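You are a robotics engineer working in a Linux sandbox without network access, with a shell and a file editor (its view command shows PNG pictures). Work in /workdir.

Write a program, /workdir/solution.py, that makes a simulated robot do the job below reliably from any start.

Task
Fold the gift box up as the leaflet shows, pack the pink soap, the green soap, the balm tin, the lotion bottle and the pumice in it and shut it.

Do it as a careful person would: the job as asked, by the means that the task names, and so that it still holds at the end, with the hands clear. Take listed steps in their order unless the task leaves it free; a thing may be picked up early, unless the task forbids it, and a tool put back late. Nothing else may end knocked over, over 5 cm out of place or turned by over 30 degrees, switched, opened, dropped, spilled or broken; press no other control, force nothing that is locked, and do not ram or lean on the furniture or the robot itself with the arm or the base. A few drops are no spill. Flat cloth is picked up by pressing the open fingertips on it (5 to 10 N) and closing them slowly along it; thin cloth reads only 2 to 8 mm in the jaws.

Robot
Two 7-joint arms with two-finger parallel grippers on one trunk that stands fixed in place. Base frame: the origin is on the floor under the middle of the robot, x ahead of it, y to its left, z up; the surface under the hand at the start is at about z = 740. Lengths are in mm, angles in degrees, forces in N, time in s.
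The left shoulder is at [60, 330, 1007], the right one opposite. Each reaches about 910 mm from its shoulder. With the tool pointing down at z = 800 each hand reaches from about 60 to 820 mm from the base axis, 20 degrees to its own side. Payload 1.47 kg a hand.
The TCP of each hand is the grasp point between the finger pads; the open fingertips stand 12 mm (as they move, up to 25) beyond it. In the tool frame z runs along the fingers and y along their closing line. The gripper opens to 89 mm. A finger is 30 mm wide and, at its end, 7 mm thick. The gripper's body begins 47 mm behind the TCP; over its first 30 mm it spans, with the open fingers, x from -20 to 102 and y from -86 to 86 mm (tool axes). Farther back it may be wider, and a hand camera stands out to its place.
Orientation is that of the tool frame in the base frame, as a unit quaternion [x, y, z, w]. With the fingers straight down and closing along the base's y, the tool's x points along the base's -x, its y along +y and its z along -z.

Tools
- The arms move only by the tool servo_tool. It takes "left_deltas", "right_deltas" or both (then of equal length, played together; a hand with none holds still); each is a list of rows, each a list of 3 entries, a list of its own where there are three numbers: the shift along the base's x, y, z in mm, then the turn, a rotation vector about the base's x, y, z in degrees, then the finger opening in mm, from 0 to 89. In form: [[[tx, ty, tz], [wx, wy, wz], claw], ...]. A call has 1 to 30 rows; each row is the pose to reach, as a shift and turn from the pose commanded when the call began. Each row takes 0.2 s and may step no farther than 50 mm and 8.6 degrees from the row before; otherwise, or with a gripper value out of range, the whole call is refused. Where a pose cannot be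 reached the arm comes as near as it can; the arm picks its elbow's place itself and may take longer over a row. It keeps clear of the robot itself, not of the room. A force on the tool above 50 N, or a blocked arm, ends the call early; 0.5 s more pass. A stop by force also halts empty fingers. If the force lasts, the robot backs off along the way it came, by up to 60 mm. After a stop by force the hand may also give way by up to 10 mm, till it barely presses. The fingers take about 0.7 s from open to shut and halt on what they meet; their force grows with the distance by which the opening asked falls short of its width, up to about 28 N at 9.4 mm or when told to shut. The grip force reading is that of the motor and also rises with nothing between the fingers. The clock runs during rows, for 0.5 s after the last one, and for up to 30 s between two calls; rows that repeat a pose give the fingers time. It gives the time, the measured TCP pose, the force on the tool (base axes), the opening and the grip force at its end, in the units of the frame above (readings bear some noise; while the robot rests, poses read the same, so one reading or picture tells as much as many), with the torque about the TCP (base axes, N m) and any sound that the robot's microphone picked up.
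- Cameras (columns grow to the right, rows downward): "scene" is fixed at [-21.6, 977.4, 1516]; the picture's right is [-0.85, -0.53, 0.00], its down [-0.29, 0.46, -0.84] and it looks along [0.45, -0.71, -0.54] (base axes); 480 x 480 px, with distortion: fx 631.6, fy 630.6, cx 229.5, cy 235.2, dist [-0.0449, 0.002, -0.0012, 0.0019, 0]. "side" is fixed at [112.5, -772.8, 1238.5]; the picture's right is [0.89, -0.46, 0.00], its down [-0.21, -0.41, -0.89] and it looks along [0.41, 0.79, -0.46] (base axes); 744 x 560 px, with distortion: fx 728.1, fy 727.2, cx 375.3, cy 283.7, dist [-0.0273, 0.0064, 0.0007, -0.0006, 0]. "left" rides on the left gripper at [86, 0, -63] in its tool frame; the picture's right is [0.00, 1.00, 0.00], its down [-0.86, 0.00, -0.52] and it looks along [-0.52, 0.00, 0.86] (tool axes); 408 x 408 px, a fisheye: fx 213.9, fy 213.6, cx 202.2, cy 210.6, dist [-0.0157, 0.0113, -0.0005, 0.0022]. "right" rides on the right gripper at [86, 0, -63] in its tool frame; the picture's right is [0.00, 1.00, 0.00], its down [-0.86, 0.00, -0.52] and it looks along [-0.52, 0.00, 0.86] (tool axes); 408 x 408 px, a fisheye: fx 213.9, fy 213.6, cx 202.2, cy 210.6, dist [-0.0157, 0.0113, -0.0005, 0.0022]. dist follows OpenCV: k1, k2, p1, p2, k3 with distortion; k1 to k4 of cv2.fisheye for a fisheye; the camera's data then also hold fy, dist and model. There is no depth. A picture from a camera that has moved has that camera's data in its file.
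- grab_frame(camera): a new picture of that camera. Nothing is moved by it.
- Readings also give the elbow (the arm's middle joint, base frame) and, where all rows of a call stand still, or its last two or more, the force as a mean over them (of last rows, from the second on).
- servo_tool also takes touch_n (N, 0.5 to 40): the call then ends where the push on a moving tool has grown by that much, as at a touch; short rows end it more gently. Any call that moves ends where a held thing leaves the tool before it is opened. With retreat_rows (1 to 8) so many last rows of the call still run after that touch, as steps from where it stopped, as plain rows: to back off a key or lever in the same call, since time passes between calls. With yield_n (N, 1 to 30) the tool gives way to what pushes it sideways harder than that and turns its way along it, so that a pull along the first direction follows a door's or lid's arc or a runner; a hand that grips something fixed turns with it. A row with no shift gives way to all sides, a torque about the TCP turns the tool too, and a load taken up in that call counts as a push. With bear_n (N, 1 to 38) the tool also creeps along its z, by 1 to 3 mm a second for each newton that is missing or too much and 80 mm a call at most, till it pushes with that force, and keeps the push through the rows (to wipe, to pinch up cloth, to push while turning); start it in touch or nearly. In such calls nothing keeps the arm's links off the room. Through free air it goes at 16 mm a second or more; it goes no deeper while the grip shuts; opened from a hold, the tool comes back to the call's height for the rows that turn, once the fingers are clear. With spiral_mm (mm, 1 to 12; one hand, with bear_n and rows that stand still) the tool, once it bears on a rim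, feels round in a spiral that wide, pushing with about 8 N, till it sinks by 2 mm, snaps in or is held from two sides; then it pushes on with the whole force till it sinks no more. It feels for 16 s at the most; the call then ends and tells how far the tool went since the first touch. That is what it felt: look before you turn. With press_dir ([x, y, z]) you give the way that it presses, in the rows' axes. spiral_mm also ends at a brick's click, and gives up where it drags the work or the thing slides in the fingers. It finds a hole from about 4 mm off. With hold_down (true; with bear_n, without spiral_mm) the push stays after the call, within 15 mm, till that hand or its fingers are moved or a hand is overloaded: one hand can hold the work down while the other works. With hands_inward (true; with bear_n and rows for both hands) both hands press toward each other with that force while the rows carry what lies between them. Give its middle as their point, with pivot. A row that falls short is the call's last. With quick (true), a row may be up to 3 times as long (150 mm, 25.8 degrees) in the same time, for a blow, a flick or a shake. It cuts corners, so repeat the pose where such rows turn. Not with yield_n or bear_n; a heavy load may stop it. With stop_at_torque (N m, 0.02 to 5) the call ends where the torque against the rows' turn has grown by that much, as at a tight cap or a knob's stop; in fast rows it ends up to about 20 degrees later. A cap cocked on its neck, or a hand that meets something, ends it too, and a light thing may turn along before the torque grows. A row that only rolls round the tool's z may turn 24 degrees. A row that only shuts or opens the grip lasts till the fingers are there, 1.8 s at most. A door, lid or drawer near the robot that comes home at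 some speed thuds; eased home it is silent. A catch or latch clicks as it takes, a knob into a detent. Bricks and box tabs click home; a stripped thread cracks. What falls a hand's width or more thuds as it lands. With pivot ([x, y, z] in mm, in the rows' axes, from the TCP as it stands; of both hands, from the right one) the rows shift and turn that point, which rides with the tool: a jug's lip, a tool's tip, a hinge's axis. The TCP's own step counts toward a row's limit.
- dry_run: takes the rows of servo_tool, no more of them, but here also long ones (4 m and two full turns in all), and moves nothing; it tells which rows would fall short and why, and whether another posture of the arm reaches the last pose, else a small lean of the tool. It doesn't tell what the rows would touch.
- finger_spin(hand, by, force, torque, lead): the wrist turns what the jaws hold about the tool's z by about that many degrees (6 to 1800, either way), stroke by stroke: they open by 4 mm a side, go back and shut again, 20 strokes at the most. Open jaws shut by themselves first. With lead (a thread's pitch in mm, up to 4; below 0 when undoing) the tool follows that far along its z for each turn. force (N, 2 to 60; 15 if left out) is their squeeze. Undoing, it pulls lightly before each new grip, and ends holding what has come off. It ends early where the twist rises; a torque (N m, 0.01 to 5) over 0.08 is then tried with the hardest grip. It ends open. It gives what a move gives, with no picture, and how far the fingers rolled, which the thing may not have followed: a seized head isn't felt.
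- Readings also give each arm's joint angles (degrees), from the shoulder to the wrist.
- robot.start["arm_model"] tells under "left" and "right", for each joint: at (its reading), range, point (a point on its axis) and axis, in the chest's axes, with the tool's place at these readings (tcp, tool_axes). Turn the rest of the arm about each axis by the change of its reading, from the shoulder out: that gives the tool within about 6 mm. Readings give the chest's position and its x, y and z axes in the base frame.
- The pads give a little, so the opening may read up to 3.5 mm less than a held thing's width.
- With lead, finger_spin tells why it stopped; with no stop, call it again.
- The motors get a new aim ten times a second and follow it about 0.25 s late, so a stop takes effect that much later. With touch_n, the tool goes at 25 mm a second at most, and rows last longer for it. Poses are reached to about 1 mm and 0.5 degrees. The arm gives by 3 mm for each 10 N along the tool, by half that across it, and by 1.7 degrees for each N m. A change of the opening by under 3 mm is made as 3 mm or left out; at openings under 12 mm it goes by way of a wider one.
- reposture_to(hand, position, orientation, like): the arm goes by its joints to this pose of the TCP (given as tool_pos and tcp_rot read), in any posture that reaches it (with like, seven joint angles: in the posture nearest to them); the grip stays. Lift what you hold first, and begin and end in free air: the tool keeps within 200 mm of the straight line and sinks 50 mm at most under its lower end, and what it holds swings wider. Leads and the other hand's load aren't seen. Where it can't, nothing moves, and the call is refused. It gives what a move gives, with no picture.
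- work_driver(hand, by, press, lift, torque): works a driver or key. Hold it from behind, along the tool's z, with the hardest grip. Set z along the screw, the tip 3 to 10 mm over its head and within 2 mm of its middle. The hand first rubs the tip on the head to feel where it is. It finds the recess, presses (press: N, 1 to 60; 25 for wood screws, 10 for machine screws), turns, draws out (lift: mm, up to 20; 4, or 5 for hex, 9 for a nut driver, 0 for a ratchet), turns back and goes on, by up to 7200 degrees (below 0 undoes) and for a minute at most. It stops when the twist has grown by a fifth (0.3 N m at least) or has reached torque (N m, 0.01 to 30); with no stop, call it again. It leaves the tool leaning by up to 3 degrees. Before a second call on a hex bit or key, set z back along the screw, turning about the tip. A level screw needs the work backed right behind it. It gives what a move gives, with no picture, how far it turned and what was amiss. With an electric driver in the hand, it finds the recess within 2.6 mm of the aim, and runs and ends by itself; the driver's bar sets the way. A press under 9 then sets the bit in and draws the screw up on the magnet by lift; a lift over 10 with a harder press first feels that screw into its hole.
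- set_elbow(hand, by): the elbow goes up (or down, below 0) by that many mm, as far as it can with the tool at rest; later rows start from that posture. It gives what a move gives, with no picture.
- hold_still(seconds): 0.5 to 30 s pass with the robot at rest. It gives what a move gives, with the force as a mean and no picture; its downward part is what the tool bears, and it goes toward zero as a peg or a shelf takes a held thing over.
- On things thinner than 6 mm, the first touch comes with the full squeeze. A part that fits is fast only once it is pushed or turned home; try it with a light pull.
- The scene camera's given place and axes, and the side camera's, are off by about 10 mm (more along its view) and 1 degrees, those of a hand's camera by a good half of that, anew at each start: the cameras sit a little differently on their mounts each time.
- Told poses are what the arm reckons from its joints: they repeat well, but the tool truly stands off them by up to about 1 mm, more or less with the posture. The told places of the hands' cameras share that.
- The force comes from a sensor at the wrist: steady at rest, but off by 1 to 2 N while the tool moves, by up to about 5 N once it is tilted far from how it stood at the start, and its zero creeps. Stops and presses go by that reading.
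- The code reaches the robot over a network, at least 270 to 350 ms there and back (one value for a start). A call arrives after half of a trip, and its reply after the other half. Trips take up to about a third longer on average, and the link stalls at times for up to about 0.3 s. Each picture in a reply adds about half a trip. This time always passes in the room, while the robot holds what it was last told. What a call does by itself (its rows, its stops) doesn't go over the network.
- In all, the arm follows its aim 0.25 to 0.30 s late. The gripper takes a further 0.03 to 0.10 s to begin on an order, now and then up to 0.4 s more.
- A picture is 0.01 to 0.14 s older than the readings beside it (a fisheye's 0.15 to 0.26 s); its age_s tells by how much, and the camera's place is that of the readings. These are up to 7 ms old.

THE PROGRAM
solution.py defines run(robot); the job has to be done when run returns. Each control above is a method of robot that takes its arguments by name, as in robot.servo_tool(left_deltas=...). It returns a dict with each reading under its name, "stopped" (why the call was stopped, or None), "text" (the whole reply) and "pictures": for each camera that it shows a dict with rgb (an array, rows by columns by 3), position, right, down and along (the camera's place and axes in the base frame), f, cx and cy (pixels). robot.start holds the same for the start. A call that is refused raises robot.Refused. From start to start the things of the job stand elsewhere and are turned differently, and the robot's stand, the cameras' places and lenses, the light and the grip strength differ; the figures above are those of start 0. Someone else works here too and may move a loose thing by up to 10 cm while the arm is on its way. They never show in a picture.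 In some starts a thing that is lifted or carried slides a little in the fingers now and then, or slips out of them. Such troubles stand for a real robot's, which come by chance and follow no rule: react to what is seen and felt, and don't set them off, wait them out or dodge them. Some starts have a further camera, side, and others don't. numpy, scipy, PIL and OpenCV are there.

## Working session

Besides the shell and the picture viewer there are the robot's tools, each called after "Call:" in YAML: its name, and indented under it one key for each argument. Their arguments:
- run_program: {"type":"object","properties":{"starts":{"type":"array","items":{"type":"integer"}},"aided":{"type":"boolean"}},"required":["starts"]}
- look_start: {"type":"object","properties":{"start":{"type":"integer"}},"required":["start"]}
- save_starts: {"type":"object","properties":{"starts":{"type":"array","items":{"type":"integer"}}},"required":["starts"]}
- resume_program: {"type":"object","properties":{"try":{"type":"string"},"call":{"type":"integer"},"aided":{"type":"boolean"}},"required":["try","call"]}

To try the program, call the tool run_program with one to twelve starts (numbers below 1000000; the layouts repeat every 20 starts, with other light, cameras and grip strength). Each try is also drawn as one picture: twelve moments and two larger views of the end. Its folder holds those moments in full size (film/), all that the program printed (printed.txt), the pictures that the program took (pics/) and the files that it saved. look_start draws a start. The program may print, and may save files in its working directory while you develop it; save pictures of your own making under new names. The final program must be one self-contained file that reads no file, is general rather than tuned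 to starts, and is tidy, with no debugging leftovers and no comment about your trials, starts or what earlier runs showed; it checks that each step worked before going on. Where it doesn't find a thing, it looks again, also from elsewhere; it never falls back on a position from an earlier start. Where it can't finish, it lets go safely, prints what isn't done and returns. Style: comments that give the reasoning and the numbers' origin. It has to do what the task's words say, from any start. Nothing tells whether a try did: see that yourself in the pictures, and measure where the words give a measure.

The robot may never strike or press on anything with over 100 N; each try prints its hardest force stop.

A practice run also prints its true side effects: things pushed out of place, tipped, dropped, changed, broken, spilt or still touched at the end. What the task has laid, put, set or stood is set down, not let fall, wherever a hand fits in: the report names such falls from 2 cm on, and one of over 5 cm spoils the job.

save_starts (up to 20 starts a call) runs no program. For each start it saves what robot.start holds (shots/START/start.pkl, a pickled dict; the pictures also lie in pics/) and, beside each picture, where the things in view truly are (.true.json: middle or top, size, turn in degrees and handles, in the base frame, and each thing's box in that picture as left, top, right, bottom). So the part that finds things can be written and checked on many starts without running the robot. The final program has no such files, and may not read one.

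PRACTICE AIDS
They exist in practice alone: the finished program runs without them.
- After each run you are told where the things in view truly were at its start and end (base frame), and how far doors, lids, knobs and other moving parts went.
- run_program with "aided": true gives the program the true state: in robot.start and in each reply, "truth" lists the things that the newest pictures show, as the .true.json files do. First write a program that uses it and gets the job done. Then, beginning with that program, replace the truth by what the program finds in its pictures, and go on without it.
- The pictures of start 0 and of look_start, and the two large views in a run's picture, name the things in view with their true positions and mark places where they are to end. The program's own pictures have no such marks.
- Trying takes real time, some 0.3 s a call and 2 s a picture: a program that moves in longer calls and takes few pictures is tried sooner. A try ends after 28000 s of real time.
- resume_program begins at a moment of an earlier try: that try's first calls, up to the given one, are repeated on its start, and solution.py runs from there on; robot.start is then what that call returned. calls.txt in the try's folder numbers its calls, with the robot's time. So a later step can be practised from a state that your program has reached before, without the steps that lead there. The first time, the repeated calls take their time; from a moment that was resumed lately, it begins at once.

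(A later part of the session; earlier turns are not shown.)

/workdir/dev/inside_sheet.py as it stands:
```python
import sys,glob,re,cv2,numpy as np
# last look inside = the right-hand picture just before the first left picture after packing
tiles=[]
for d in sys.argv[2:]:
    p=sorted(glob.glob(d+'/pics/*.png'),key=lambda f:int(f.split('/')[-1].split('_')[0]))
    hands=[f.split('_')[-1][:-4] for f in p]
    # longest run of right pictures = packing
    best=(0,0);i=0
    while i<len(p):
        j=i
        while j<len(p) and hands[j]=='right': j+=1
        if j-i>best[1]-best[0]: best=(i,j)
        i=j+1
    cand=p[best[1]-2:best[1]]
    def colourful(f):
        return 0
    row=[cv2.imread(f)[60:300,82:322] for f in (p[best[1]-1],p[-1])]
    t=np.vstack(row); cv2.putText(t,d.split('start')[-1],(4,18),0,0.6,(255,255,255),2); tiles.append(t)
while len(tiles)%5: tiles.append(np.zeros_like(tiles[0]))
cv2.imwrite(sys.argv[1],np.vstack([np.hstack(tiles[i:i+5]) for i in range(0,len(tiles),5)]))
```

Call:
run_program:
  starts: [170,171,172,173,174,175,176,177,178,179]

```text
start 170: the program ran to its end; ended at 1222 s after 560 calls; force stops 0; side effects: none; picture: runs/089_start170/film.png
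truly, at the start (base frame, mm): gift box middle [479.0, 269.0, 741.0], turned -53.0 degrees; pink soap middle [522.0, -214.0, 759.0], turned 21.0 degrees; gift box inside top [481.0, 271.0, 743.0], turned -53.0 degrees; green soap middle [605.0, -96.0, 759.0], turned 21.0 degrees; balm tin middle [636.0, -175.0, 758.0], turned 21.0 degrees; lotion bottle middle [498.0, -137.0, 759.0], turned 21.0 degrees; pumice middle [474.0, -61.0, 759.0], turned 21.0 degrees; gift box fittings board middle [555.0, -105.0, 744.0], turned 21.0 degrees; gift box front wall middle [401.0, 211.0, 741.0], turned to -0.0 degrees (shut 90.0, open 0.0); gift box wall top middle [379.0, 194.0, 741.0], turned to -0.0 degrees (shut 90.0, open 0.0); gift box inner wall middle [357.0, 178.0, 741.0], turned to -0.0 degrees (shut 90.0, open 0.0); gift box right front ear middle [472.0, 113.0, 741.0], turned to -0.0 degrees (shut 90.0, open 0.0); gift box left front ear middle [327.0, 306.0, 741.0], turned to -0.0 degrees (shut 90.0, open 0.0); gift box right side middle [552.0, 173.0, 741.0], turned to 0.0 degrees (shut 90.0, open 0.0); gift box left side middle [407.0, 366.0, 741.0], turned to 0.0 degrees (shut 90.0, open 0.0); gift box back wall middle [558.0, 328.0, 741.0], turned to -0.0 degrees (shut 90.0, open 0.0)
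truly, at the end (base frame, mm): gift box middle [427.0, 162.0, 741.0], turned -87.0 degrees; pink soap middle [405.0, 220.0, 753.0], turned -179.0 degrees; gift box inside top [428.0, 162.0, 743.0], turned -87.0 degrees; green soap middle [409.0, 164.0, 753.0], turned -178.0 degrees; balm tin middle [462.0, 218.0, 752.0], turned 127.0 degrees; lotion bottle middle [468.0, 147.0, 753.0], turned 92.0 degrees; pumice middle [411.0, 108.0, 753.0], turned -177.0 degrees; gift box right lid wing middle [433.0, 70.0, 771.0], turned to 87.7 degrees (shut 90.0, open 0.0); gift box left lid wing middle [424.0, 255.0, 771.0], turned to 87.7 degrees (shut 90.0, open 0.0); gift box right side middle [431.0, 66.0, 766.0], turned to 89.2 degrees (shut 90.0, open 0.0); gift box left side middle [422.0, 259.0, 766.0], turned to 89.6 degrees (shut 90.0, open 0.0); gift box left back ear middle [492.0, 235.0, 766.0], turned to 93.7 degrees (shut 90.0, open 0.0); gift box right back ear middle [499.0, 96.0, 766.0], turned to 94.0 degrees (shut 90.0, open 0.0); gift box lid middle [431.0, 162.0, 789.0], turned to 89.8 degrees (shut 90.0, open 0.0); gift box right front ear middle [359.0, 91.0, 766.0], turned to 89.6 degrees (shut 90.0, open 0.0); gift box left front ear middle [353.0, 226.0, 766.0], turned to 89.6 degrees (shut 90.0, open 0.0)
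truly, parts that move: gift box front wall turns from 90 (shut) to 0 (open) degrees: -0 at the start, -0.2 to 90.7 on the way, 89.5 at the end; gift box wall top turns from 90 (shut) to 0 (open) degrees: -0 at the start, -0 to 81.7 on the way, 79.8 at the end; gift box inner wall turns from 90 (shut) to 0 (open) degrees: -0 at the start, -0 to 124.1 on the way, 99.2 at the end; gift box right front ear turns from 90 (shut) to 0 (open) degrees: -0 at the start, -8.5 to 158.2 on the way, 89.6 at the end; gift box left front ear turns from 90 (shut) to 0 (open) degrees: -0 at the start, -9.6 to 156 on the way, 89.6 at the end; gift box right side turns from 90 (shut) to 0 (open) degrees: 0 at the start, 0 to 138.6 on the way, 89.2 at the end; gift box left side turns from 90 (shut) to 0 (open) degrees: 0 at the start, 0 to 139.2 on the way, 89.6 at the end; gift box back wall turns from 90 (shut) to 0 (open) degrees: -0 at the start, -0.2 to 90.6 on the way, 90.6 at the end

start 171: the program ran to its end; ended at 1228 s after 554 calls; force stops 0; side effects: none; picture: runs/089_start171/film.png
truly, at the start (base frame, mm): gift box middle [366.0, 291.0, 741.0], turned -63.0 degrees; pink soap middle [335.0, -36.0, 759.0], turned -73.0 degrees; gift box inside top [367.0, 292.0, 743.0], turned -63.0 degrees; green soap middle [446.0, -128.0, 759.0], turned -73.0 degrees; balm tin middle [364.0, -153.0, 758.0], turned -73.0 degrees; lotion bottle middle [413.0, -18.0, 759.0], turned -73.0 degrees; pumice middle [491.0, 0.0, 759.0], turned -73.0 degrees; gift box lid middle [537.0, 377.0, 741.0], turned to -0.0 degrees (shut 90.0, open 0.0); gift box right lid wing middle [589.0, 280.0, 741.0], turned to 0.0 degrees (shut 90.0, open 0.0); gift box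 lid flap middle [616.0, 417.0, 741.0], turned to 0.0 degrees (shut 90.0, open 0.0); gift box back wall middle [454.0, 335.0, 741.0], turned to -0.0 degrees (shut 90.0, open 0.0); gift box right back ear middle [507.0, 227.0, 741.0], turned to 0.0 degrees (shut 90.0, open 0.0); gift box fittings board middle [441.0, -77.0, 744.0], turned -73.0 degrees; gift box left lid wing middle [490.0, 477.0, 741.0], turned to 0.0 degrees (shut 90.0, open 0.0); gift box left back ear middle [399.0, 442.0, 741.0], turned to 0.0 degrees (shut 90.0, open 0.0); gift box right side middle [420.0, 183.0, 741.0], turned to 0.0 degrees (shut 90.0, open 0.0)
truly, at the end (base frame, mm): gift box middle [348.0, 206.0, 741.0], turned -87.0 degrees; pink soap middle [324.0, 263.0, 753.0], turned 3.0 degrees; gift box inside top [349.0, 206.0, 743.0], turned -87.0 degrees; green soap middle [326.0, 208.0, 753.0], turned 2.0 degrees; balm tin middle [383.0, 262.0, 752.0], turned 20.0 degrees; lotion bottle middle [390.0, 176.0, 753.0], turned -87.0 degrees; pumice middle [333.0, 154.0, 753.0], turned 3.0 degrees; gift box right lid wing middle [355.0, 113.0, 770.0], turned to 87.7 degrees (shut 90.0, open 0.0); gift box right side middle [353.0, 109.0, 766.0], turned to 89.4 degrees (shut 90.0, open 0.0); gift box left lid wing middle [344.0, 299.0, 770.0], turned to 87.7 degrees (shut 90.0, open 0.0); gift box left side middle [342.0, 303.0, 766.0], turned to 89.3 degrees (shut 90.0, open 0.0); gift box left back ear middle [412.0, 280.0, 766.0], turned to 95.3 degrees (shut 90.0, open 0.0); gift box right back ear middle [420.0, 140.0, 766.0], turned to 94.9 degrees (shut 90.0, open 0.0); gift box lid middle [352.0, 206.0, 789.0], turned to 90.1 degrees (shut 90.0, open 0.0); gift box right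 front ear middle [281.0, 135.0, 766.0], turned to 89.6 degrees (shut 90.0, open 0.0); gift box left front ear middle [273.0, 269.0, 766.0], turned to 89.6 degrees (shut 90.0, open 0.0)
truly, parts that move: gift box lid turns from 90 (shut) to 0 (open) degrees: -0 at the start, -0.2 to 90.1 on the way, 90.1 at the end; gift box right lid wing turns from 90 (shut) to 0 (open) degrees: 0 at the start, 0 to 96.3 on the way, 87.7 at the end; gift box lid flap turns from 90 (shut) to 0 (open) degrees: 0 at the start, 0 to 172 on the way, 103 at the end; gift box back wall turns from 90 (shut) to 0 (open) degrees: -0 at the start, -0.3 to 90.7 on the way, 90.7 at the end; gift box right back ear turns from 90 (shut) to 0 (open) degrees: 0 at the start, -10 to 161.7 on the way, 94.9 at the end; gift box left lid wing turns from 90 (shut) to 0 (open) degrees: 0 at the start, 0 to 96.4 on the way, 87.7 at the end; gift box left back ear turns from 90 (shut) to 0 (open) degrees: 0 at the start, -9.9 to 166.3 on the way, 95.3 at the end; gift box right side turns from 90 (shut) to 0 (open) degrees: 0 at the start, 0 to 139.2 on the way, 89.4 at the end

start 172: the program ran to its end; ended at 1149 s after 544 calls; force stops 0; side effects: none; picture: runs/089_start172/film.png
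truly, at the start (base frame, mm): gift box middle [462.0, 222.0, 741.0], turned 17.0 degrees; pink soap middle [602.0, -85.0, 759.0], turned -147.0 degrees; gift box inside top [461.0, 224.0, 743.0], turned 17.0 degrees; green soap middle [544.0, -218.0, 759.0], turned -147.0 degrees; balm tin middle [498.0, -146.0, 758.0], turned -147.0 degrees; lotion bottle middle [641.0, -155.0, 759.0], turned -147.0 degrees; pumice middle [680.0, -225.0, 759.0], turned -147.0 degrees; gift box fittings board middle [592.0, -199.0, 744.0], turned -147.0 degrees; gift box left side middle [346.0, 187.0, 741.0], turned to 0.0 degrees (shut 90.0, open 0.0); gift box front wall middle [490.0, 128.0, 741.0], turned to -0.0 degrees (shut 90.0, open 0.0); gift box left front ear middle [375.0, 92.0, 741.0], turned to -0.0 degrees (shut 90.0, open 0.0); gift box wall top middle [498.0, 102.0, 741.0], turned to -0.0 degrees (shut 90.0, open 0.0); gift box back wall middle [433.0, 316.0, 741.0], turned to -0.0 degrees (shut 90.0, open 0.0); gift box left back ear middle [318.0, 281.0, 741.0], turned to 0.0 degrees (shut 90.0, open 0.0); gift box inner wall middle [506.0, 76.0, 741.0], turned to -0.0 degrees (shut 90.0, open 0.0); gift box right side middle [577.0, 257.0, 741.0], turned to 0.0 degrees (shut 90.0, open 0.0)
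truly, at the end (base frame, mm): gift box middle [370.0, 158.0, 741.0], turned -86.0 degrees; pink soap middle [346.0, 214.0, 753.0], turned 4.0 degrees; gift box inside top [371.0, 158.0, 743.0], turned -86.0 degrees; green soap middle [348.0, 159.0, 753.0], turned 2.0 degrees; balm tin middle [402.0, 214.0, 752.0], turned -40.0 degrees; lotion bottle middle [412.0, 128.0, 753.0], turned -86.0 degrees; pumice middle [356.0, 104.0, 753.0], turned 4.0 degrees; gift box right lid wing middle [378.0, 65.0, 771.0], turned to 87.6 degrees (shut 90.0, open 0.0); gift box left lid wing middle [365.0, 250.0, 771.0], turned to 87.7 degrees (shut 90.0, open 0.0); gift box right side middle [377.0, 61.0, 766.0], turned to 89.2 degrees (shut 90.0, open 0.0); gift box left side middle [363.0, 254.0, 766.0], turned to 89.2 degrees (shut 90.0, open 0.0); gift box left back ear middle [433.0, 232.0, 766.0], turned to 94.7 degrees (shut 90.0, open 0.0); gift box right back ear middle [443.0, 93.0, 766.0], turned to 94.9 degrees (shut 90.0, open 0.0); gift box lid middle [374.0, 158.0, 789.0], turned to 89.7 degrees (shut 90.0, open 0.0); gift box right front ear middle [304.0, 85.0, 766.0], turned to 89.6 degrees (shut 90.0, open 0.0); gift box back wall middle [443.0, 163.0, 766.0], turned to 90.7 degrees (shut 90.0, open 0.0)
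truly, parts that move: gift box left side turns from 90 (shut) to 0 (open) degrees: 0 at the start, 0 to 138.4 on the way, 89.2 at the end; gift box front wall turns from 90 (shut) to 0 (open) degrees: -0 at the start, -0 to 90.7 on the way, 89.5 at the end; gift box left front ear turns from 90 (shut) to 0 (open) degrees: -0 at the start, -8.1 to 156.3 on the way, 89.6 at the end; gift box wall top turns from 90 (shut) to 0 (open) degrees: -0 at the start, -0 to 81.3 on the way, 79.5 at the end; gift box back wall turns from 90 (shut) to 0 (open) degrees: -0 at the start, -0.4 to 90.7 on the way, 90.7 at the end; gift box left back ear turns from 90 (shut) to 0 (open) degrees: 0 at the start, -8.1 to 165.1 on the way, 94.7 at the end; gift box inner wall turns from 90 (shut) to 0 (open) degrees: -0 at the start, -0 to 126 on the way, 99.5 at the end; gift box right side turns from 90 (shut) to 0 (open) degrees: 0 at the start, 0 to 138.7 on the way, 89.2 at the end
trying again: stopped in row 9 (right hand): the held thing left the tool; the commanded pose is now the measured one

start 173: the program ran to its end; ended at 1131 s after 533 calls; force stops 0; side effects: none; picture: runs/089_start173/film.png
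truly, at the start (base frame, mm): gift box middle [401.0, 265.0, 741.0], turned -78.0 degrees; pink soap middle [374.0, -7.0, 759.0], turned -120.0 degrees; gift box inside top [403.0, 265.0, 743.0], turned -78.0 degrees; green soap middle [384.0, -151.0, 759.0], turned -120.0 degrees; balm tin middle [310.0, -109.0, 758.0], turned -120.0 degrees; lotion bottle middle [441.0, -51.0, 759.0], turned -120.0 degrees; pumice middle [508.0, -94.0, 759.0], turned -120.0 degrees; gift box fittings board middle [417.0, -112.0, 744.0], turned -120.0 degrees; gift box front wall middle [305.0, 244.0, 741.0], turned to -0.0 degrees (shut 90.0, open 0.0); gift box right side middle [426.0, 147.0, 741.0], turned to 0.0 degrees (shut 90.0, open 0.0); gift box back wall middle [497.0, 285.0, 741.0], turned to -0.0 degrees (shut 90.0, open 0.0); gift box wall top middle [278.0, 238.0, 741.0], turned to -0.0 degrees (shut 90.0, open 0.0); gift box left side middle [376.0, 383.0, 741.0], turned to 0.0 degrees (shut 90.0, open 0.0); gift box right front ear middle [329.0, 126.0, 741.0], turned to -0.0 degrees (shut 90.0, open 0.0); gift box inner wall middle [252.0, 233.0, 741.0], turned to 0.0 degrees (shut 90.0, open 0.0); gift box right back ear middle [522.0, 167.0, 741.0], turned to 0.0 degrees (shut 90.0, open 0.0)
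truly, at the end (base frame, mm): gift box middle [314.0, 196.0, 741.0], turned -86.0 degrees; pink soap middle [287.0, 252.0, 753.0], turned 4.0 degrees; gift box inside top [316.0, 196.0, 743.0], turned -86.0 degrees; green soap middle [292.0, 196.0, 753.0], turned 4.0 degrees; balm tin middle [345.0, 251.0, 752.0], turned -41.0 degrees; lotion bottle middle [357.0, 163.0, 753.0], turned -86.0 degrees; pumice middle [298.0, 138.0, 753.0], turned 4.0 degrees; gift box right lid wing middle [322.0, 103.0, 771.0], turned to 87.6 degrees (shut 90.0, open 0.0); gift box left lid wing middle [309.0, 288.0, 771.0], turned to 87.7 degrees (shut 90.0, open 0.0); gift box right side middle [320.0, 99.0, 766.0], turned to 89.2 degrees (shut 90.0, open 0.0); gift box left side middle [307.0, 292.0, 766.0], turned to 89.2 degrees (shut 90.0, open 0.0); gift box left back ear middle [378.0, 270.0, 766.0], turned to 92.9 degrees (shut 90.0, open 0.0); gift box right back ear middle [388.0, 131.0, 766.0], turned to 92.7 degrees (shut 90.0, open 0.0); gift box lid middle [318.0, 196.0, 789.0], turned to 89.8 degrees (shut 90.0, open 0.0); gift box right front ear middle [248.0, 124.0, 766.0], turned to 89.6 degrees (shut 90.0, open 0.0); gift box back wall middle [388.0, 201.0, 766.0], turned to 90.6 degrees (shut 90.0, open 0.0)
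truly, parts that move: gift box front wall turns from 90 (shut) to 0 (open) degrees: -0 at the start, -0.1 to 90.6 on the way, 89.4 at the end; gift box right side turns from 90 (shut) to 0 (open) degrees: 0 at the start, 0 to 138.3 on the way, 89.2 at the end; gift box back wall turns from 90 (shut) to 0 (open) degrees: -0 at the start, -0.4 to 90.6 on the way, 90.6 at the end; gift box wall top turns from 90 (shut) to 0 (open) degrees: -0 at the start, -0 to 83.9 on the way, 82.2 at the end; gift box left side turns from 90 (shut) to 0 (open) degrees: 0 at the start, 0 to 139.6 on the way, 89.2 at the end; gift box right front ear turns from 90 (shut) to 0 (open) degrees: -0 at the start, -7.9 to 159.8 on the way, 89.6 at the end; gift box inner wall turns from 90 (shut) to 0 (open) degrees: 0 at the start, 0 to 121.2 on the way, 96.8 at the end; gift box right back ear turns from 90 (shut) to 0 (open) degrees: 0 at the start, -7.9 to 166.5 on the way, 92.7 at the end

start 174: the program ran to its end; ended at 1105 s after 513 calls; force stops 0; side effects: none; picture: runs/089_start174/film.png
truly, at the start (base frame, mm): gift box middle [475.0, 157.0, 741.0], turned -17.0 degrees; pink soap middle [526.0, -119.0, 759.0], turned -155.0 degrees; gift box inside top [476.0, 159.0, 743.0], turned -17.0 degrees; green soap middle [452.0, -242.0, 759.0], turned -155.0 degrees; balm tin middle [416.0, -165.0, 758.0], turned -155.0 degrees; lotion bottle middle [556.0, -193.0, 759.0], turned -155.0 degrees; pumice middle [585.0, -268.0, 759.0], turned -155.0 degrees; gift box fittings board middle [501.0, -230.0, 744.0], turned -155.0 degrees; gift box left side middle [360.0, 192.0, 741.0], turned to 0.0 degrees (shut 90.0, open 0.0); gift box front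 wall middle [447.0, 63.0, 741.0], turned to -0.0 degrees (shut 90.0, open 0.0); gift box back wall middle [504.0, 251.0, 741.0], turned to -0.0 degrees (shut 90.0, open 0.0); gift box wall top middle [439.0, 37.0, 741.0], turned to -0.0 degrees (shut 90.0, open 0.0); gift box left front ear middle [331.0, 97.0, 741.0], turned to -0.0 degrees (shut 90.0, open 0.0); gift box left back ear middle [388.0, 286.0, 741.0], turned to 0.0 degrees (shut 90.0, open 0.0); gift box inner wall middle [431.0, 11.0, 741.0], turned to -0.0 degrees (shut 90.0, open 0.0); gift box right side middle [591.0, 122.0, 741.0], turned to 0.0 degrees (shut 90.0, open 0.0)
truly, at the end (base frame, mm): gift box middle [362.0, 155.0, 741.0], turned -85.0 degrees; pink soap middle [334.0, 209.0, 753.0], turned 4.0 degrees; gift box inside top [363.0, 155.0, 743.0], turned -85.0 degrees; green soap middle [339.0, 155.0, 753.0], turned 4.0 degrees; balm tin middle [393.0, 211.0, 752.0], turned -61.0 degrees; lotion bottle middle [405.0, 125.0, 753.0], turned -85.0 degrees; pumice middle [345.0, 100.0, 753.0], turned 4.0 degrees; gift box right lid wing middle [371.0, 63.0, 770.0], turned to 87.7 degrees (shut 90.0, open 0.0); gift box left lid wing middle [356.0, 248.0, 770.0], turned to 87.7 degrees (shut 90.0, open 0.0); gift box right side middle [369.0, 59.0, 766.0], turned to 89.3 degrees (shut 90.0, open 0.0); gift box left side middle [354.0, 252.0, 766.0], turned to 89.2 degrees (shut 90.0, open 0.0); gift box left back ear middle [425.0, 230.0, 766.0], turned to 94.3 degrees (shut 90.0, open 0.0); gift box right back ear middle [435.0, 91.0, 766.0], turned to 96.4 degrees (shut 90.0, open 0.0); gift box lid middle [366.0, 156.0, 789.0], turned to 90.1 degrees (shut 90.0, open 0.0); gift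 box right front ear middle [296.0, 82.0, 766.0], turned to 89.6 degrees (shut 90.0, open 0.0); gift box back wall middle [435.0, 161.0, 766.0], turned to 90.6 degrees (shut 90.0, open 0.0)
truly, parts that move: gift box left side turns from 90 (shut) to 0 (open) degrees: 0 at the start, 0 to 139 on the way, 89.2 at the end; gift box front wall turns from 90 (shut) to 0 (open) degrees: -0 at the start, -0.2 to 90.7 on the way, 89.5 at the end; gift box back wall turns from 90 (shut) to 0 (open) degrees: -0 at the start, -0.4 to 90.7 on the way, 90.6 at the end; gift box wall top turns from 90 (shut) to 0 (open) degrees: -0 at the start, -0 to 82.2 on the way, 80.8 at the end; gift box left front ear turns from 90 (shut) to 0 (open) degrees: -0 at the start, -9.3 to 154.6 on the way, 89.6 at the end; gift box left back ear turns from 90 (shut) to 0 (open) degrees: 0 at the start, -9.3 to 161.1 on the way, 94.3 at the end; gift box inner wall turns from 90 (shut) to 0 (open) degrees: -0 at the start, -0 to 122.8 on the way, 98.3 at the end; gift box right side turns from 90 (shut) to 0 (open) degrees: 0 at the start, 0 to 138.6 on the way, 89.3 at the end

start 175: the program ran to its end; ended at 1168 s after 537 calls; force stops 0; side effects: none; picture: runs/089_start175/film.png
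truly, at the start (base frame, mm): gift box middle [431.0, 298.0, 741.0], turned -91.0 degrees; pink soap middle [332.0, -73.0, 759.0], turned -57.0 degrees; gift box inside top [433.0, 297.0, 743.0], turned -91.0 degrees; green soap middle [464.0, -131.0, 759.0], turned -57.0 degrees; balm tin middle [393.0, -177.0, 758.0], turned -57.0 degrees; lotion bottle middle [402.0, -34.0, 759.0], turned -57.0 degrees; pumice middle [472.0, 5.0, 759.0], turned -57.0 degrees; gift box fittings board middle [446.0, -83.0, 744.0], turned -57.0 degrees; gift box front wall middle [333.0, 300.0, 741.0], turned to -0.0 degrees (shut 90.0, open 0.0); gift box wall top middle [305.0, 300.0, 741.0], turned to -0.0 degrees (shut 90.0, open 0.0); gift box inner wall middle [278.0, 301.0, 741.0], turned to 0.0 degrees (shut 90.0, open 0.0); gift box right front ear middle [328.0, 179.0, 741.0], turned to -0.0 degrees (shut 90.0, open 0.0); gift box right side middle [428.0, 177.0, 741.0], turned to 0.0 degrees (shut 90.0, open 0.0); gift box left front ear middle [334.0, 420.0, 741.0], turned to -0.0 degrees (shut 90.0, open 0.0); gift box left side middle [434.0, 418.0, 741.0], turned to 0.0 degrees (shut 90.0, open 0.0); gift box back wall middle [529.0, 295.0, 741.0], turned to -0.0 degrees (shut 90.0, open 0.0)
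truly, at the end (base frame, mm): gift box middle [342.0, 206.0, 741.0], turned -88.0 degrees; pink soap middle [317.0, 264.0, 753.0], turned 2.0 degrees; gift box inside top [344.0, 206.0, 743.0], turned -88.0 degrees; green soap middle [319.0, 209.0, 753.0], turned 1.0 degrees; balm tin middle [375.0, 261.0, 752.0], turned 35.0 degrees; lotion bottle middle [384.0, 178.0, 753.0], turned -88.0 degrees; pumice middle [323.0, 153.0, 753.0], turned 2.0 degrees; gift box right lid wing middle [347.0, 114.0, 771.0], turned to 87.7 degrees (shut 90.0, open 0.0); gift box left lid wing middle [340.0, 299.0, 771.0], turned to 87.6 degrees (shut 90.0, open 0.0); gift box right side middle [346.0, 109.0, 766.0], turned to 89.3 degrees (shut 90.0, open 0.0); gift box left side middle [338.0, 303.0, 766.0], turned to 89.2 degrees (shut 90.0, open 0.0); gift box left back ear middle [407.0, 279.0, 766.0], turned to 94.7 degrees (shut 90.0, open 0.0); gift box right back ear middle [413.0, 139.0, 766.0], turned to 94.5 degrees (shut 90.0, open 0.0); gift box lid middle [346.0, 206.0, 789.0], turned to 89.5 degrees (shut 90.0, open 0.0); gift box right front ear middle [274.0, 136.0, 766.0], turned to 89.6 degrees (shut 90.0, open 0.0); gift box left front ear middle [268.0, 271.0, 766.0], turned to 89.6 degrees (shut 90.0, open 0.0)
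truly, parts that move: gift box front wall turns from 90 (shut) to 0 (open) degrees: -0 at the start, -0.2 to 90.7 on the way, 89.5 at the end; gift box wall top turns from 90 (shut) to 0 (open) degrees: -0 at the start, -0 to 82.5 on the way, 80.8 at the end; gift box inner wall turns from 90 (shut) to 0 (open) degrees: 0 at the start, 0 to 124.5 on the way, 98.2 at the end; gift box right front ear turns from 90 (shut) to 0 (open) degrees: -0 at the start, -9.1 to 154 on the way, 89.6 at the end; gift box right side turns from 90 (shut) to 0 (open) degrees: 0 at the start, 0 to 138.9 on the way, 89.3 at the end; gift box left front ear turns from 90 (shut) to 0 (open) degrees: -0 at the start, -10.4 to 154.6 on the way, 89.6 at the end; gift box left side turns from 90 (shut) to 0 (open) degrees: 0 at the start, 0 to 139.5 on the way, 89.2 at the end; gift box back wall turns from 90 (shut) to 0 (open) degrees: -0 at the start, -0.3 to 90.7 on the way, 90.7 at the end

start 176: the program ran to its end; ended at 1131 s after 522 calls; force stops 0; side effects: none; picture: runs/089_start176/film.png
truly, at the start (base frame, mm): gift box middle [439.0, 58.0, 741.0], turned -66.0 degrees; pink soap middle [442.0, -409.0, 759.0], turned 27.0 degrees; gift box inside top [441.0, 59.0, 743.0], turned -66.0 degrees; green soap middle [513.0, -284.0, 759.0], turned 27.0 degrees; balm tin middle [551.0, -359.0, 758.0], turned 27.0 degrees; lotion bottle middle [410.0, -335.0, 759.0], turned 27.0 degrees; pumice middle [379.0, -262.0, 759.0], turned 27.0 degrees; gift box back wall middle [529.0, 98.0, 741.0], turned to -0.0 degrees (shut 90.0, open 0.0); gift box right side middle [488.0, -52.0, 741.0], turned to 0.0 degrees (shut 90.0, open 0.0); gift box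 right back ear middle [577.0, -13.0, 741.0], turned to 0.0 degrees (shut 90.0, open 0.0); gift box front wall middle [349.0, 18.0, 741.0], turned to -0.0 degrees (shut 90.0, open 0.0); gift box lid middle [614.0, 135.0, 741.0], turned to 0.0 degrees (shut 90.0, open 0.0); gift box right lid wing middle [661.0, 35.0, 741.0], turned to 0.0 degrees (shut 90.0, open 0.0); gift box right front ear middle [396.0, -93.0, 741.0], turned to -0.0 degrees (shut 90.0, open 0.0); gift box wall top middle [324.0, 7.0, 741.0], turned to -0.0 degrees (shut 90.0, open 0.0); gift box left side middle [390.0, 168.0, 741.0], turned to 0.0 degrees (shut 90.0, open 0.0)
truly, at the end (base frame, mm): gift box middle [341.0, 141.0, 741.0], turned -85.0 degrees; pink soap middle [316.0, 196.0, 753.0], turned -175.0 degrees; gift box inside top [342.0, 141.0, 743.0], turned -85.0 degrees; green soap middle [318.0, 142.0, 753.0], turned -175.0 degrees; balm tin middle [374.0, 199.0, 752.0], turned 152.0 degrees; lotion bottle middle [383.0, 128.0, 753.0], turned 95.0 degrees; pumice middle [327.0, 86.0, 753.0], turned -175.0 degrees; gift box right lid wing middle [351.0, 49.0, 771.0], turned to 87.6 degrees (shut 90.0, open 0.0); gift box left lid wing middle [334.0, 234.0, 771.0], turned to 87.6 degrees (shut 90.0, open 0.0); gift box right side middle [349.0, 45.0, 766.0], turned to 89.1 degrees (shut 90.0, open 0.0); gift box left back ear middle [403.0, 217.0, 766.0], turned to 93.2 degrees (shut 90.0, open 0.0); gift box left side middle [332.0, 238.0, 766.0], turned to 89.1 degrees (shut 90.0, open 0.0); gift box right back ear middle [416.0, 78.0, 766.0], turned to 93.8 degrees (shut 90.0, open 0.0); gift box lid middle [345.0, 142.0, 789.0], turned to 89.5 degrees (shut 90.0, open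 0.0); gift box right front ear middle [276.0, 68.0, 766.0], turned to 89.6 degrees (shut 90.0, open 0.0); gift box back wall middle [414.0, 148.0, 766.0], turned to 90.6 degrees (shut 90.0, open 0.0)
truly, parts that move: gift box back wall turns from 90 (shut) to 0 (open) degrees: -0 at the start, -0.3 to 90.6 on the way, 90.6 at the end; gift box right side turns from 90 (shut) to 0 (open) degrees: 0 at the start, 0 to 138.4 on the way, 89.1 at the end; gift box right back ear turns from 90 (shut) to 0 (open) degrees: 0 at the start, -8 to 161.6 on the way, 93.8 at the end; gift box front wall turns from 90 (shut) to 0 (open) degrees: -0 at the start, -0.1 to 90.7 on the way, 89.4 at the end; gift box lid turns from 90 (shut) to 0 (open) degrees: 0 at the start, -0.2 to 89.5 on the way, 89.5 at the end; gift box right lid wing turns from 90 (shut) to 0 (open) degrees: 0 at the start, 0 to 93.8 on the way, 87.6 at the end; gift box right front ear turns from 90 (shut) to 0 (open) degrees: -0 at the start, -8 to 155.7 on the way, 89.6 at the end; gift box wall top turns from 90 (shut) to 0 (open) degrees: -0 at the start, -0 to 84 on the way, 82.3 at the end
trying again: the lotion bottle is no longer where it was seen

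start 177: the program ran to its end; ended at 1092 s after 530 calls; force stops 0; side effects: none; picture: runs/089_start177/film.png
truly, at the start (base frame, mm): gift box middle [427.0, 86.0, 741.0], turned -62.0 degrees; pink soap middle [407.0, -176.0, 759.0], turned -109.0 degrees; gift box inside top [428.0, 87.0, 743.0], turned -62.0 degrees; green soap middle [443.0, -316.0, 759.0], turned -109.0 degrees; balm tin middle [363.0, -288.0, 758.0], turned -109.0 degrees; lotion bottle middle [481.0, -207.0, 759.0], turned -109.0 degrees; pumice middle [555.0, -238.0, 759.0], turned -109.0 degrees; gift box right side middle [483.0, -20.0, 741.0], turned to 0.0 degrees (shut 90.0, open 0.0); gift box right front ear middle [395.0, -67.0, 741.0], turned to -0.0 degrees (shut 90.0, open 0.0); gift box right back ear middle [569.0, 25.0, 741.0], turned to 0.0 degrees (shut 90.0, open 0.0); gift box front wall middle [340.0, 40.0, 741.0], turned to -0.0 degrees (shut 90.0, open 0.0); gift box back wall middle [514.0, 132.0, 741.0], turned to -0.0 degrees (shut 90.0, open 0.0); gift box wall top middle [316.0, 27.0, 741.0], turned to -0.0 degrees (shut 90.0, open 0.0); gift box inner wall middle [292.0, 15.0, 741.0], turned to -0.0 degrees (shut 90.0, open 0.0); gift box fittings board middle [469.0, -272.0, 744.0], turned -109.0 degrees; gift box right lid wing middle [650.0, 80.0, 741.0], turned to 0.0 degrees (shut 90.0, open 0.0)
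truly, at the end (base frame, mm): gift box middle [361.0, 137.0, 741.0], turned -86.0 degrees; pink soap middle [335.0, 192.0, 753.0], turned 4.0 degrees; gift box inside top [362.0, 137.0, 743.0], turned -86.0 degrees; green soap middle [336.0, 137.0, 753.0], turned 2.0 degrees; balm tin middle [393.0, 193.0, 752.0], turned -1.0 degrees; lotion bottle middle [401.0, 107.0, 753.0], turned -86.0 degrees; pumice middle [345.0, 82.0, 753.0], turned 4.0 degrees; gift box right lid wing middle [368.0, 45.0, 771.0], turned to 87.7 degrees (shut 90.0, open 0.0); gift box left lid wing middle [356.0, 230.0, 771.0], turned to 87.7 degrees (shut 90.0, open 0.0); gift box right side middle [367.0, 41.0, 766.0], turned to 89.2 degrees (shut 90.0, open 0.0); gift box left side middle [354.0, 234.0, 766.0], turned to 89.2 degrees (shut 90.0, open 0.0); gift box left back ear middle [425.0, 211.0, 766.0], turned to 93.9 degrees (shut 90.0, open 0.0); gift box right back ear middle [434.0, 72.0, 766.0], turned to 94.1 degrees (shut 90.0, open 0.0); gift box lid middle [365.0, 138.0, 789.0], turned to 89.9 degrees (shut 90.0, open 0.0); gift box right front ear middle [294.0, 65.0, 766.0], turned to 89.6 degrees (shut 90.0, open 0.0); gift box back wall middle [434.0, 142.0, 766.0], turned to 90.6 degrees (shut 90.0, open 0.0)
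truly, parts that move: gift box right side turns from 90 (shut) to 0 (open) degrees: 0 at the start, 0 to 138.2 on the way, 89.2 at the end; gift box right front ear turns from 90 (shut) to 0 (open) degrees: -0 at the start, -7.6 to 158 on the way, 89.6 at the end; gift box right back ear turns from 90 (shut) to 0 (open) degrees: 0 at the start, -7.5 to 164.6 on the way, 94.1 at the end; gift box front wall turns from 90 (shut) to 0 (open) degrees: -0 at the start, -0.2 to 90.6 on the way, 89.5 at the end; gift box back wall turns from 90 (shut) to 0 (open) degrees: -0 at the start, -0.2 to 90.6 on the way, 90.6 at the end; gift box wall top turns from 90 (shut) to 0 (open) degrees: -0 at the start, -0 to 82.4 on the way, 80.7 at the end; gift box inner wall turns from 90 (shut) to 0 (open) degrees: -0 at the start, -0 to 121.5 on the way, 98.3 at the end; gift box right lid wing turns from 90 (shut) to 0 (open) degrees: 0 at the start, 0 to 93.7 on the way, 87.7 at the end
trying again: the lotion bottle is no longer where it was seen

start 178: the program ran to its end; ended at 1112 s after 521 calls; force stops 0; side effects: none; picture: runs/089_start178/film.png
truly, at the start (base frame, mm): gift box middle [435.0, 225.0, 741.0], turned -37.0 degrees; pink soap middle [509.0, -49.0, 759.0], turned -161.0 degrees; gift box inside top [436.0, 227.0, 743.0], turned -37.0 degrees; green soap middle [421.0, -164.0, 759.0], turned -161.0 degrees; balm tin middle [394.0, -84.0, 758.0], turned -161.0 degrees; lotion bottle middle [530.0, -127.0, 759.0], turned -161.0 degrees; pumice middle [551.0, -204.0, 759.0], turned -161.0 degrees; gift box back wall middle [494.0, 304.0, 741.0], turned to -0.0 degrees (shut 90.0, open 0.0); gift box right side middle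 [532.0, 153.0, 741.0], turned to 0.0 degrees (shut 90.0, open 0.0); gift box fittings board middle [472.0, -157.0, 744.0], turned -161.0 degrees; gift box right back ear middle [590.0, 232.0, 741.0], turned to 0.0 degrees (shut 90.0, open 0.0); gift box front wall middle [376.0, 147.0, 741.0], turned to -0.0 degrees (shut 90.0, open 0.0); gift box right front ear middle [472.0, 73.0, 741.0], turned to -0.0 degrees (shut 90.0, open 0.0); gift box wall top middle [360.0, 125.0, 741.0], turned to -0.0 degrees (shut 90.0, open 0.0); gift box left side middle [338.0, 297.0, 741.0], turned to 0.0 degrees (shut 90.0, open 0.0); gift box lid middle [549.0, 379.0, 741.0], turned to 0.0 degrees (shut 90.0, open 0.0)
truly, at the end (base frame, mm): gift box middle [340.0, 201.0, 741.0], turned -86.0 degrees; pink soap middle [314.0, 258.0, 753.0], turned 4.0 degrees; gift box inside top [341.0, 201.0, 743.0], turned -86.0 degrees; green soap middle [318.0, 203.0, 753.0], turned 4.0 degrees; balm tin middle [372.0, 256.0, 752.0], turned -68.0 degrees; lotion bottle middle [382.0, 170.0, 753.0], turned -87.0 degrees; pumice middle [327.0, 147.0, 753.0], turned 4.0 degrees; gift box right lid wing middle [348.0, 108.0, 771.0], turned to 87.7 degrees (shut 90.0, open 0.0); gift box right side middle [347.0, 104.0, 766.0], turned to 89.2 degrees (shut 90.0, open 0.0); gift box left lid wing middle [334.0, 293.0, 771.0], turned to 87.7 degrees (shut 90.0, open 0.0); gift box left side middle [332.0, 297.0, 766.0], turned to 89.2 degrees (shut 90.0, open 0.0); gift box left back ear middle [403.0, 276.0, 766.0], turned to 93.3 degrees (shut 90.0, open 0.0); gift box right back ear middle [414.0, 136.0, 766.0], turned to 92.9 degrees (shut 90.0, open 0.0); gift box lid middle [344.0,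 201.0, 789.0], turned to 90.0 degrees (shut 90.0, open 0.0); gift box right front ear middle [274.0, 128.0, 766.0], turned to 89.6 degrees (shut 90.0, open 0.0); gift box back wall middle [413.0, 206.0, 766.0], turned to 90.6 degrees (shut 90.0, open 0.0)
truly, parts that move: gift box back wall turns from 90 (shut) to 0 (open) degrees: -0 at the start, -0.3 to 90.6 on the way, 90.6 at the end; gift box right side turns from 90 (shut) to 0 (open) degrees: 0 at the start, 0 to 139.3 on the way, 89.2 at the end; gift box right back ear turns from 90 (shut) to 0 (open) degrees: 0 at the start, -9.8 to 161.8 on the way, 92.9 at the end; gift box front wall turns from 90 (shut) to 0 (open) degrees: -0 at the start, -0 to 90.7 on the way, 89.5 at the end; gift box right front ear turns from 90 (shut) to 0 (open) degrees: -0 at the start, -9.8 to 156.9 on the way, 89.6 at the end; gift box wall top turns from 90 (shut) to 0 (open) degrees: -0 at the start, -0 to 81.4 on the way, 79.6 at the end; gift box left side turns from 90 (shut) to 0 (open) degrees: 0 at the start, 0 to 139.4 on the way, 89.2 at the end; gift box lid turns from 90 (shut) to 0 (open) degrees: 0 at the start, -0.2 to 90 on the way, 90 at the end

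start 179: the program ran to its end; ended at 1119 s after 518 calls; force stops 0; side effects: none; picture: runs/089_start179/film.png
truly, at the start (base frame, mm): gift box middle [452.0, 239.0, 741.0], turned -118.0 degrees; pink soap middle [603.0, -172.0, 759.0], turned 135.0 degrees; gift box inside top [454.0, 238.0, 743.0], turned -118.0 degrees; green soap middle [461.0, -144.0, 759.0], turned 135.0 degrees; balm tin middle [521.0, -83.0, 758.0], turned 135.0 degrees; lotion bottle middle [542.0, -225.0, 759.0], turned 135.0 degrees; pumice middle [482.0, -278.0, 759.0], turned 135.0 degrees; gift box fittings board middle [489.0, -186.0, 744.0], turned 135.0 degrees; gift box right side middle [396.0, 132.0, 741.0], turned to 0.0 degrees (shut 90.0, open 0.0); gift box right back ear middle [483.0, 87.0, 741.0], turned to 0.0 degrees (shut 90.0, open 0.0); gift box back wall middle [539.0, 193.0, 741.0], turned to -0.0 degrees (shut 90.0, open 0.0); gift box right front ear middle [308.0, 179.0, 741.0], turned to -0.0 degrees (shut 90.0, open 0.0); gift box front wall middle [365.0, 284.0, 741.0], turned to -0.0 degrees (shut 90.0, open 0.0); gift box wall top middle [341.0, 297.0, 741.0], turned to -0.0 degrees (shut 90.0, open 0.0); gift box inner wall middle [317.0, 310.0, 741.0], turned to -0.0 degrees (shut 90.0, open 0.0); gift box right lid wing middle [573.0, 51.0, 741.0], turned to 0.0 degrees (shut 90.0, open 0.0)
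truly, at the end (base frame, mm): gift box middle [341.0, 201.0, 741.0], turned -85.0 degrees; pink soap middle [316.0, 255.0, 753.0], turned -175.0 degrees; gift box inside top [343.0, 201.0, 743.0], turned -85.0 degrees; green soap middle [321.0, 201.0, 753.0], turned -175.0 degrees; balm tin middle [376.0, 258.0, 752.0], turned -131.0 degrees; lotion bottle middle [383.0, 186.0, 753.0], turned 95.0 degrees; pumice middle [328.0, 145.0, 753.0], turned -176.0 degrees; gift box right lid wing middle [350.0, 109.0, 771.0], turned to 87.7 degrees (shut 90.0, open 0.0); gift box left lid wing middle [336.0, 294.0, 771.0], turned to 87.7 degrees (shut 90.0, open 0.0); gift box right side middle [349.0, 104.0, 766.0], turned to 89.2 degrees (shut 90.0, open 0.0); gift box left side middle [334.0, 298.0, 766.0], turned to 89.2 degrees (shut 90.0, open 0.0); gift box left back ear middle [404.0, 276.0, 766.0], turned to 94.3 degrees (shut 90.0, open 0.0); gift box right back ear middle [416.0, 137.0, 766.0], turned to 93.8 degrees (shut 90.0, open 0.0); gift box lid middle [346.0, 201.0, 789.0], turned to 89.9 degrees (shut 90.0, open 0.0); gift box right front ear middle [276.0, 128.0, 766.0], turned to 89.6 degrees (shut 90.0, open 0.0); gift box back wall middle [415.0, 207.0, 766.0], turned to 90.6 degrees (shut 90.0, open 0.0)
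truly, parts that move: gift box right side turns from 90 (shut) to 0 (open) degrees: 0 at the start, 0 to 139.1 on the way, 89.2 at the end; gift box right back ear turns from 90 (shut) to 0 (open) degrees: 0 at the start, -9.5 to 162.5 on the way, 93.8 at the end; gift box back wall turns from 90 (shut) to 0 (open) degrees: -0 at the start, -0.2 to 90.6 on the way, 90.6 at the end; gift box right front ear turns from 90 (shut) to 0 (open) degrees: -0 at the start, -9.6 to 157.1 on the way, 89.6 at the end; gift box front wall turns from 90 (shut) to 0 (open) degrees: -0 at the start, -0.1 to 90.6 on the way, 89.4 at the end; gift box wall top turns from 90 (shut) to 0 (open) degrees: -0 at the start, -0 to 84.3 on the way, 82.7 at the end; gift box inner wall turns from 90 (shut) to 0 (open) degrees: -0 at the start, -0 to 121.3 on the way, 96.4 at the end; gift box right lid wing turns from 90 (shut) to 0 (open) degrees: 0 at the start, 0 to 95.7 on the way, 87.7 at the end
```

```bash
cd /workdir; python3 dev/inside_sheet.py m.png runs/089_start17*; cmp solution.py dev/solution_final_d.py && echo same; for d in runs/088_start16* runs/089_start17*; do echo "$d: $(cat $d/printed.txt 2>/dev/null | tr '\n' '|')"; done; grep -n -i "thud\|left the tool" runs/088_start165/calls.txt runs/089_start172/calls.txt | cut -c1-250; head -5 runs/089_start172/calls.txt | cut -c1-200
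```

```text
same
runs/088_start160: 
runs/088_start161: trying again: the pink soap is no longer where it was seen|
runs/088_start162: 
runs/088_start163: trying again: the lotion bottle is no longer where it was seen|
runs/088_start164: trying again: the green soap is no longer where it was seen|
runs/088_start165: trying again: the pink soap did not go down into its place|trying again: the fingers met something beside the lotion bottle|trying again: stopped in row 16 (right hand): the held thing left the tool; the commanded pose is now the measured one|
runs/088_start166: trying again: a pose was out of reach|
runs/088_start167: 
runs/088_start168: 
runs/088_start169: 
runs/089_start170: 
runs/089_start171: 
runs/089_start172: trying again: stopped in row 9 (right hand): the held thing left the tool; the commanded pose is now the measured one|
runs/089_start173: 
runs/089_start174: 
runs/089_start175: 
runs/089_start176: trying again: the lotion bottle is no longer where it was seen|
runs/089_start177: trying again: the lotion bottle is no longer where it was seen|
runs/089_start178: 
runs/089_start179: 
1 5.4 s reposture_to
2 6.8 s servo_tool
3 7.9 s servo_tool
4 8.2 s grab_frame
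5 14.7 s servo_tool
```

View /workdir/m.png

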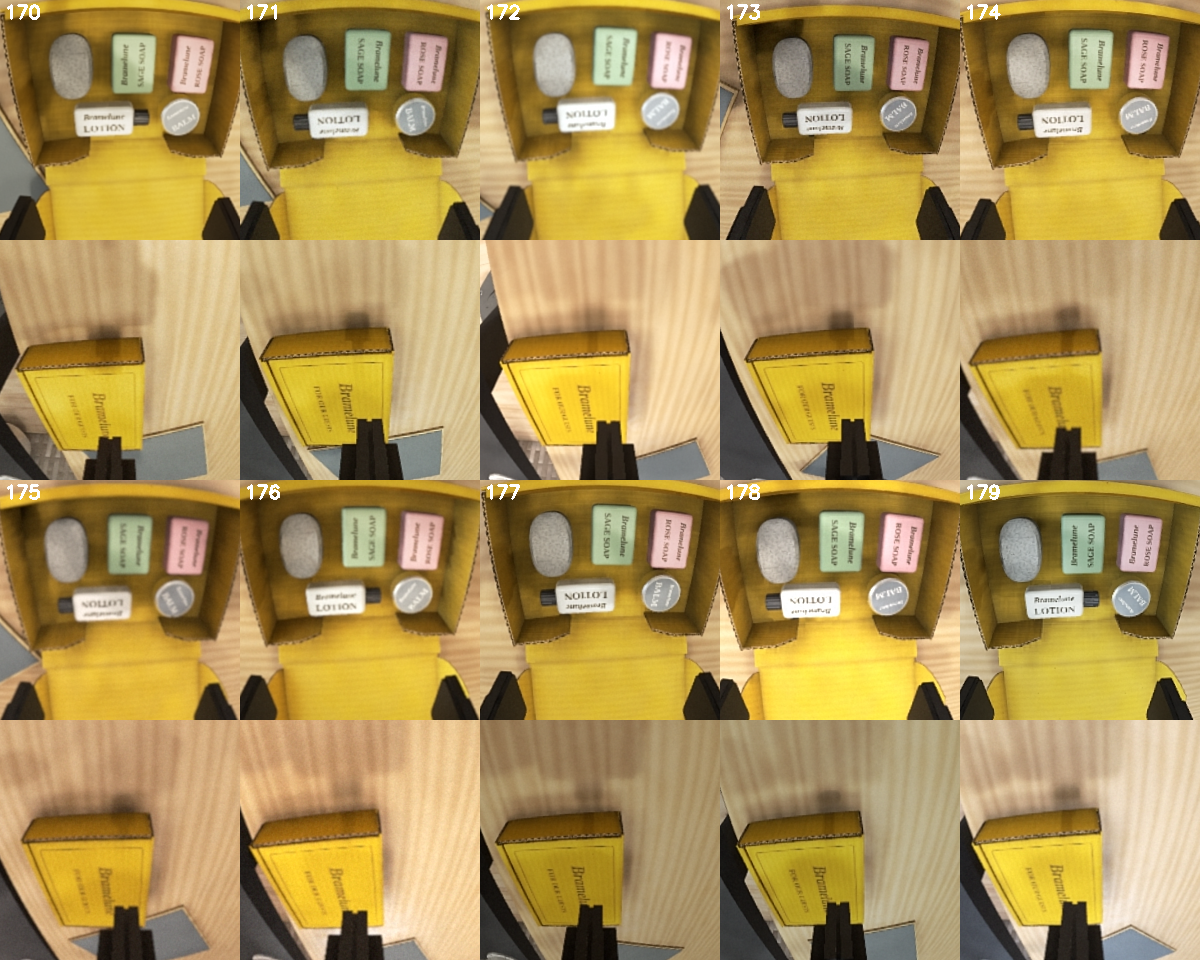

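View /workdir/runs/089_start172/film.png

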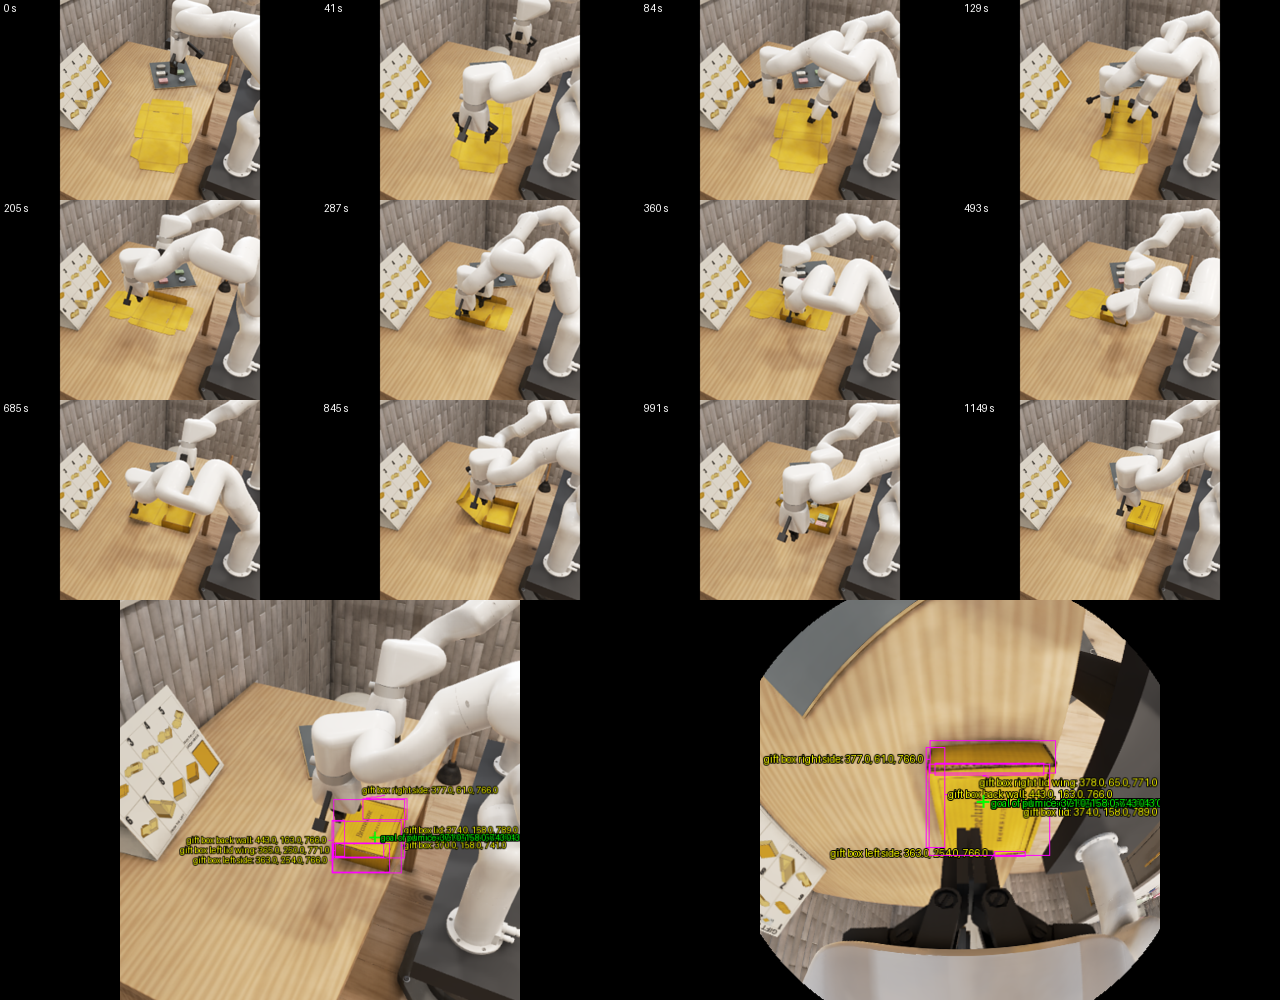

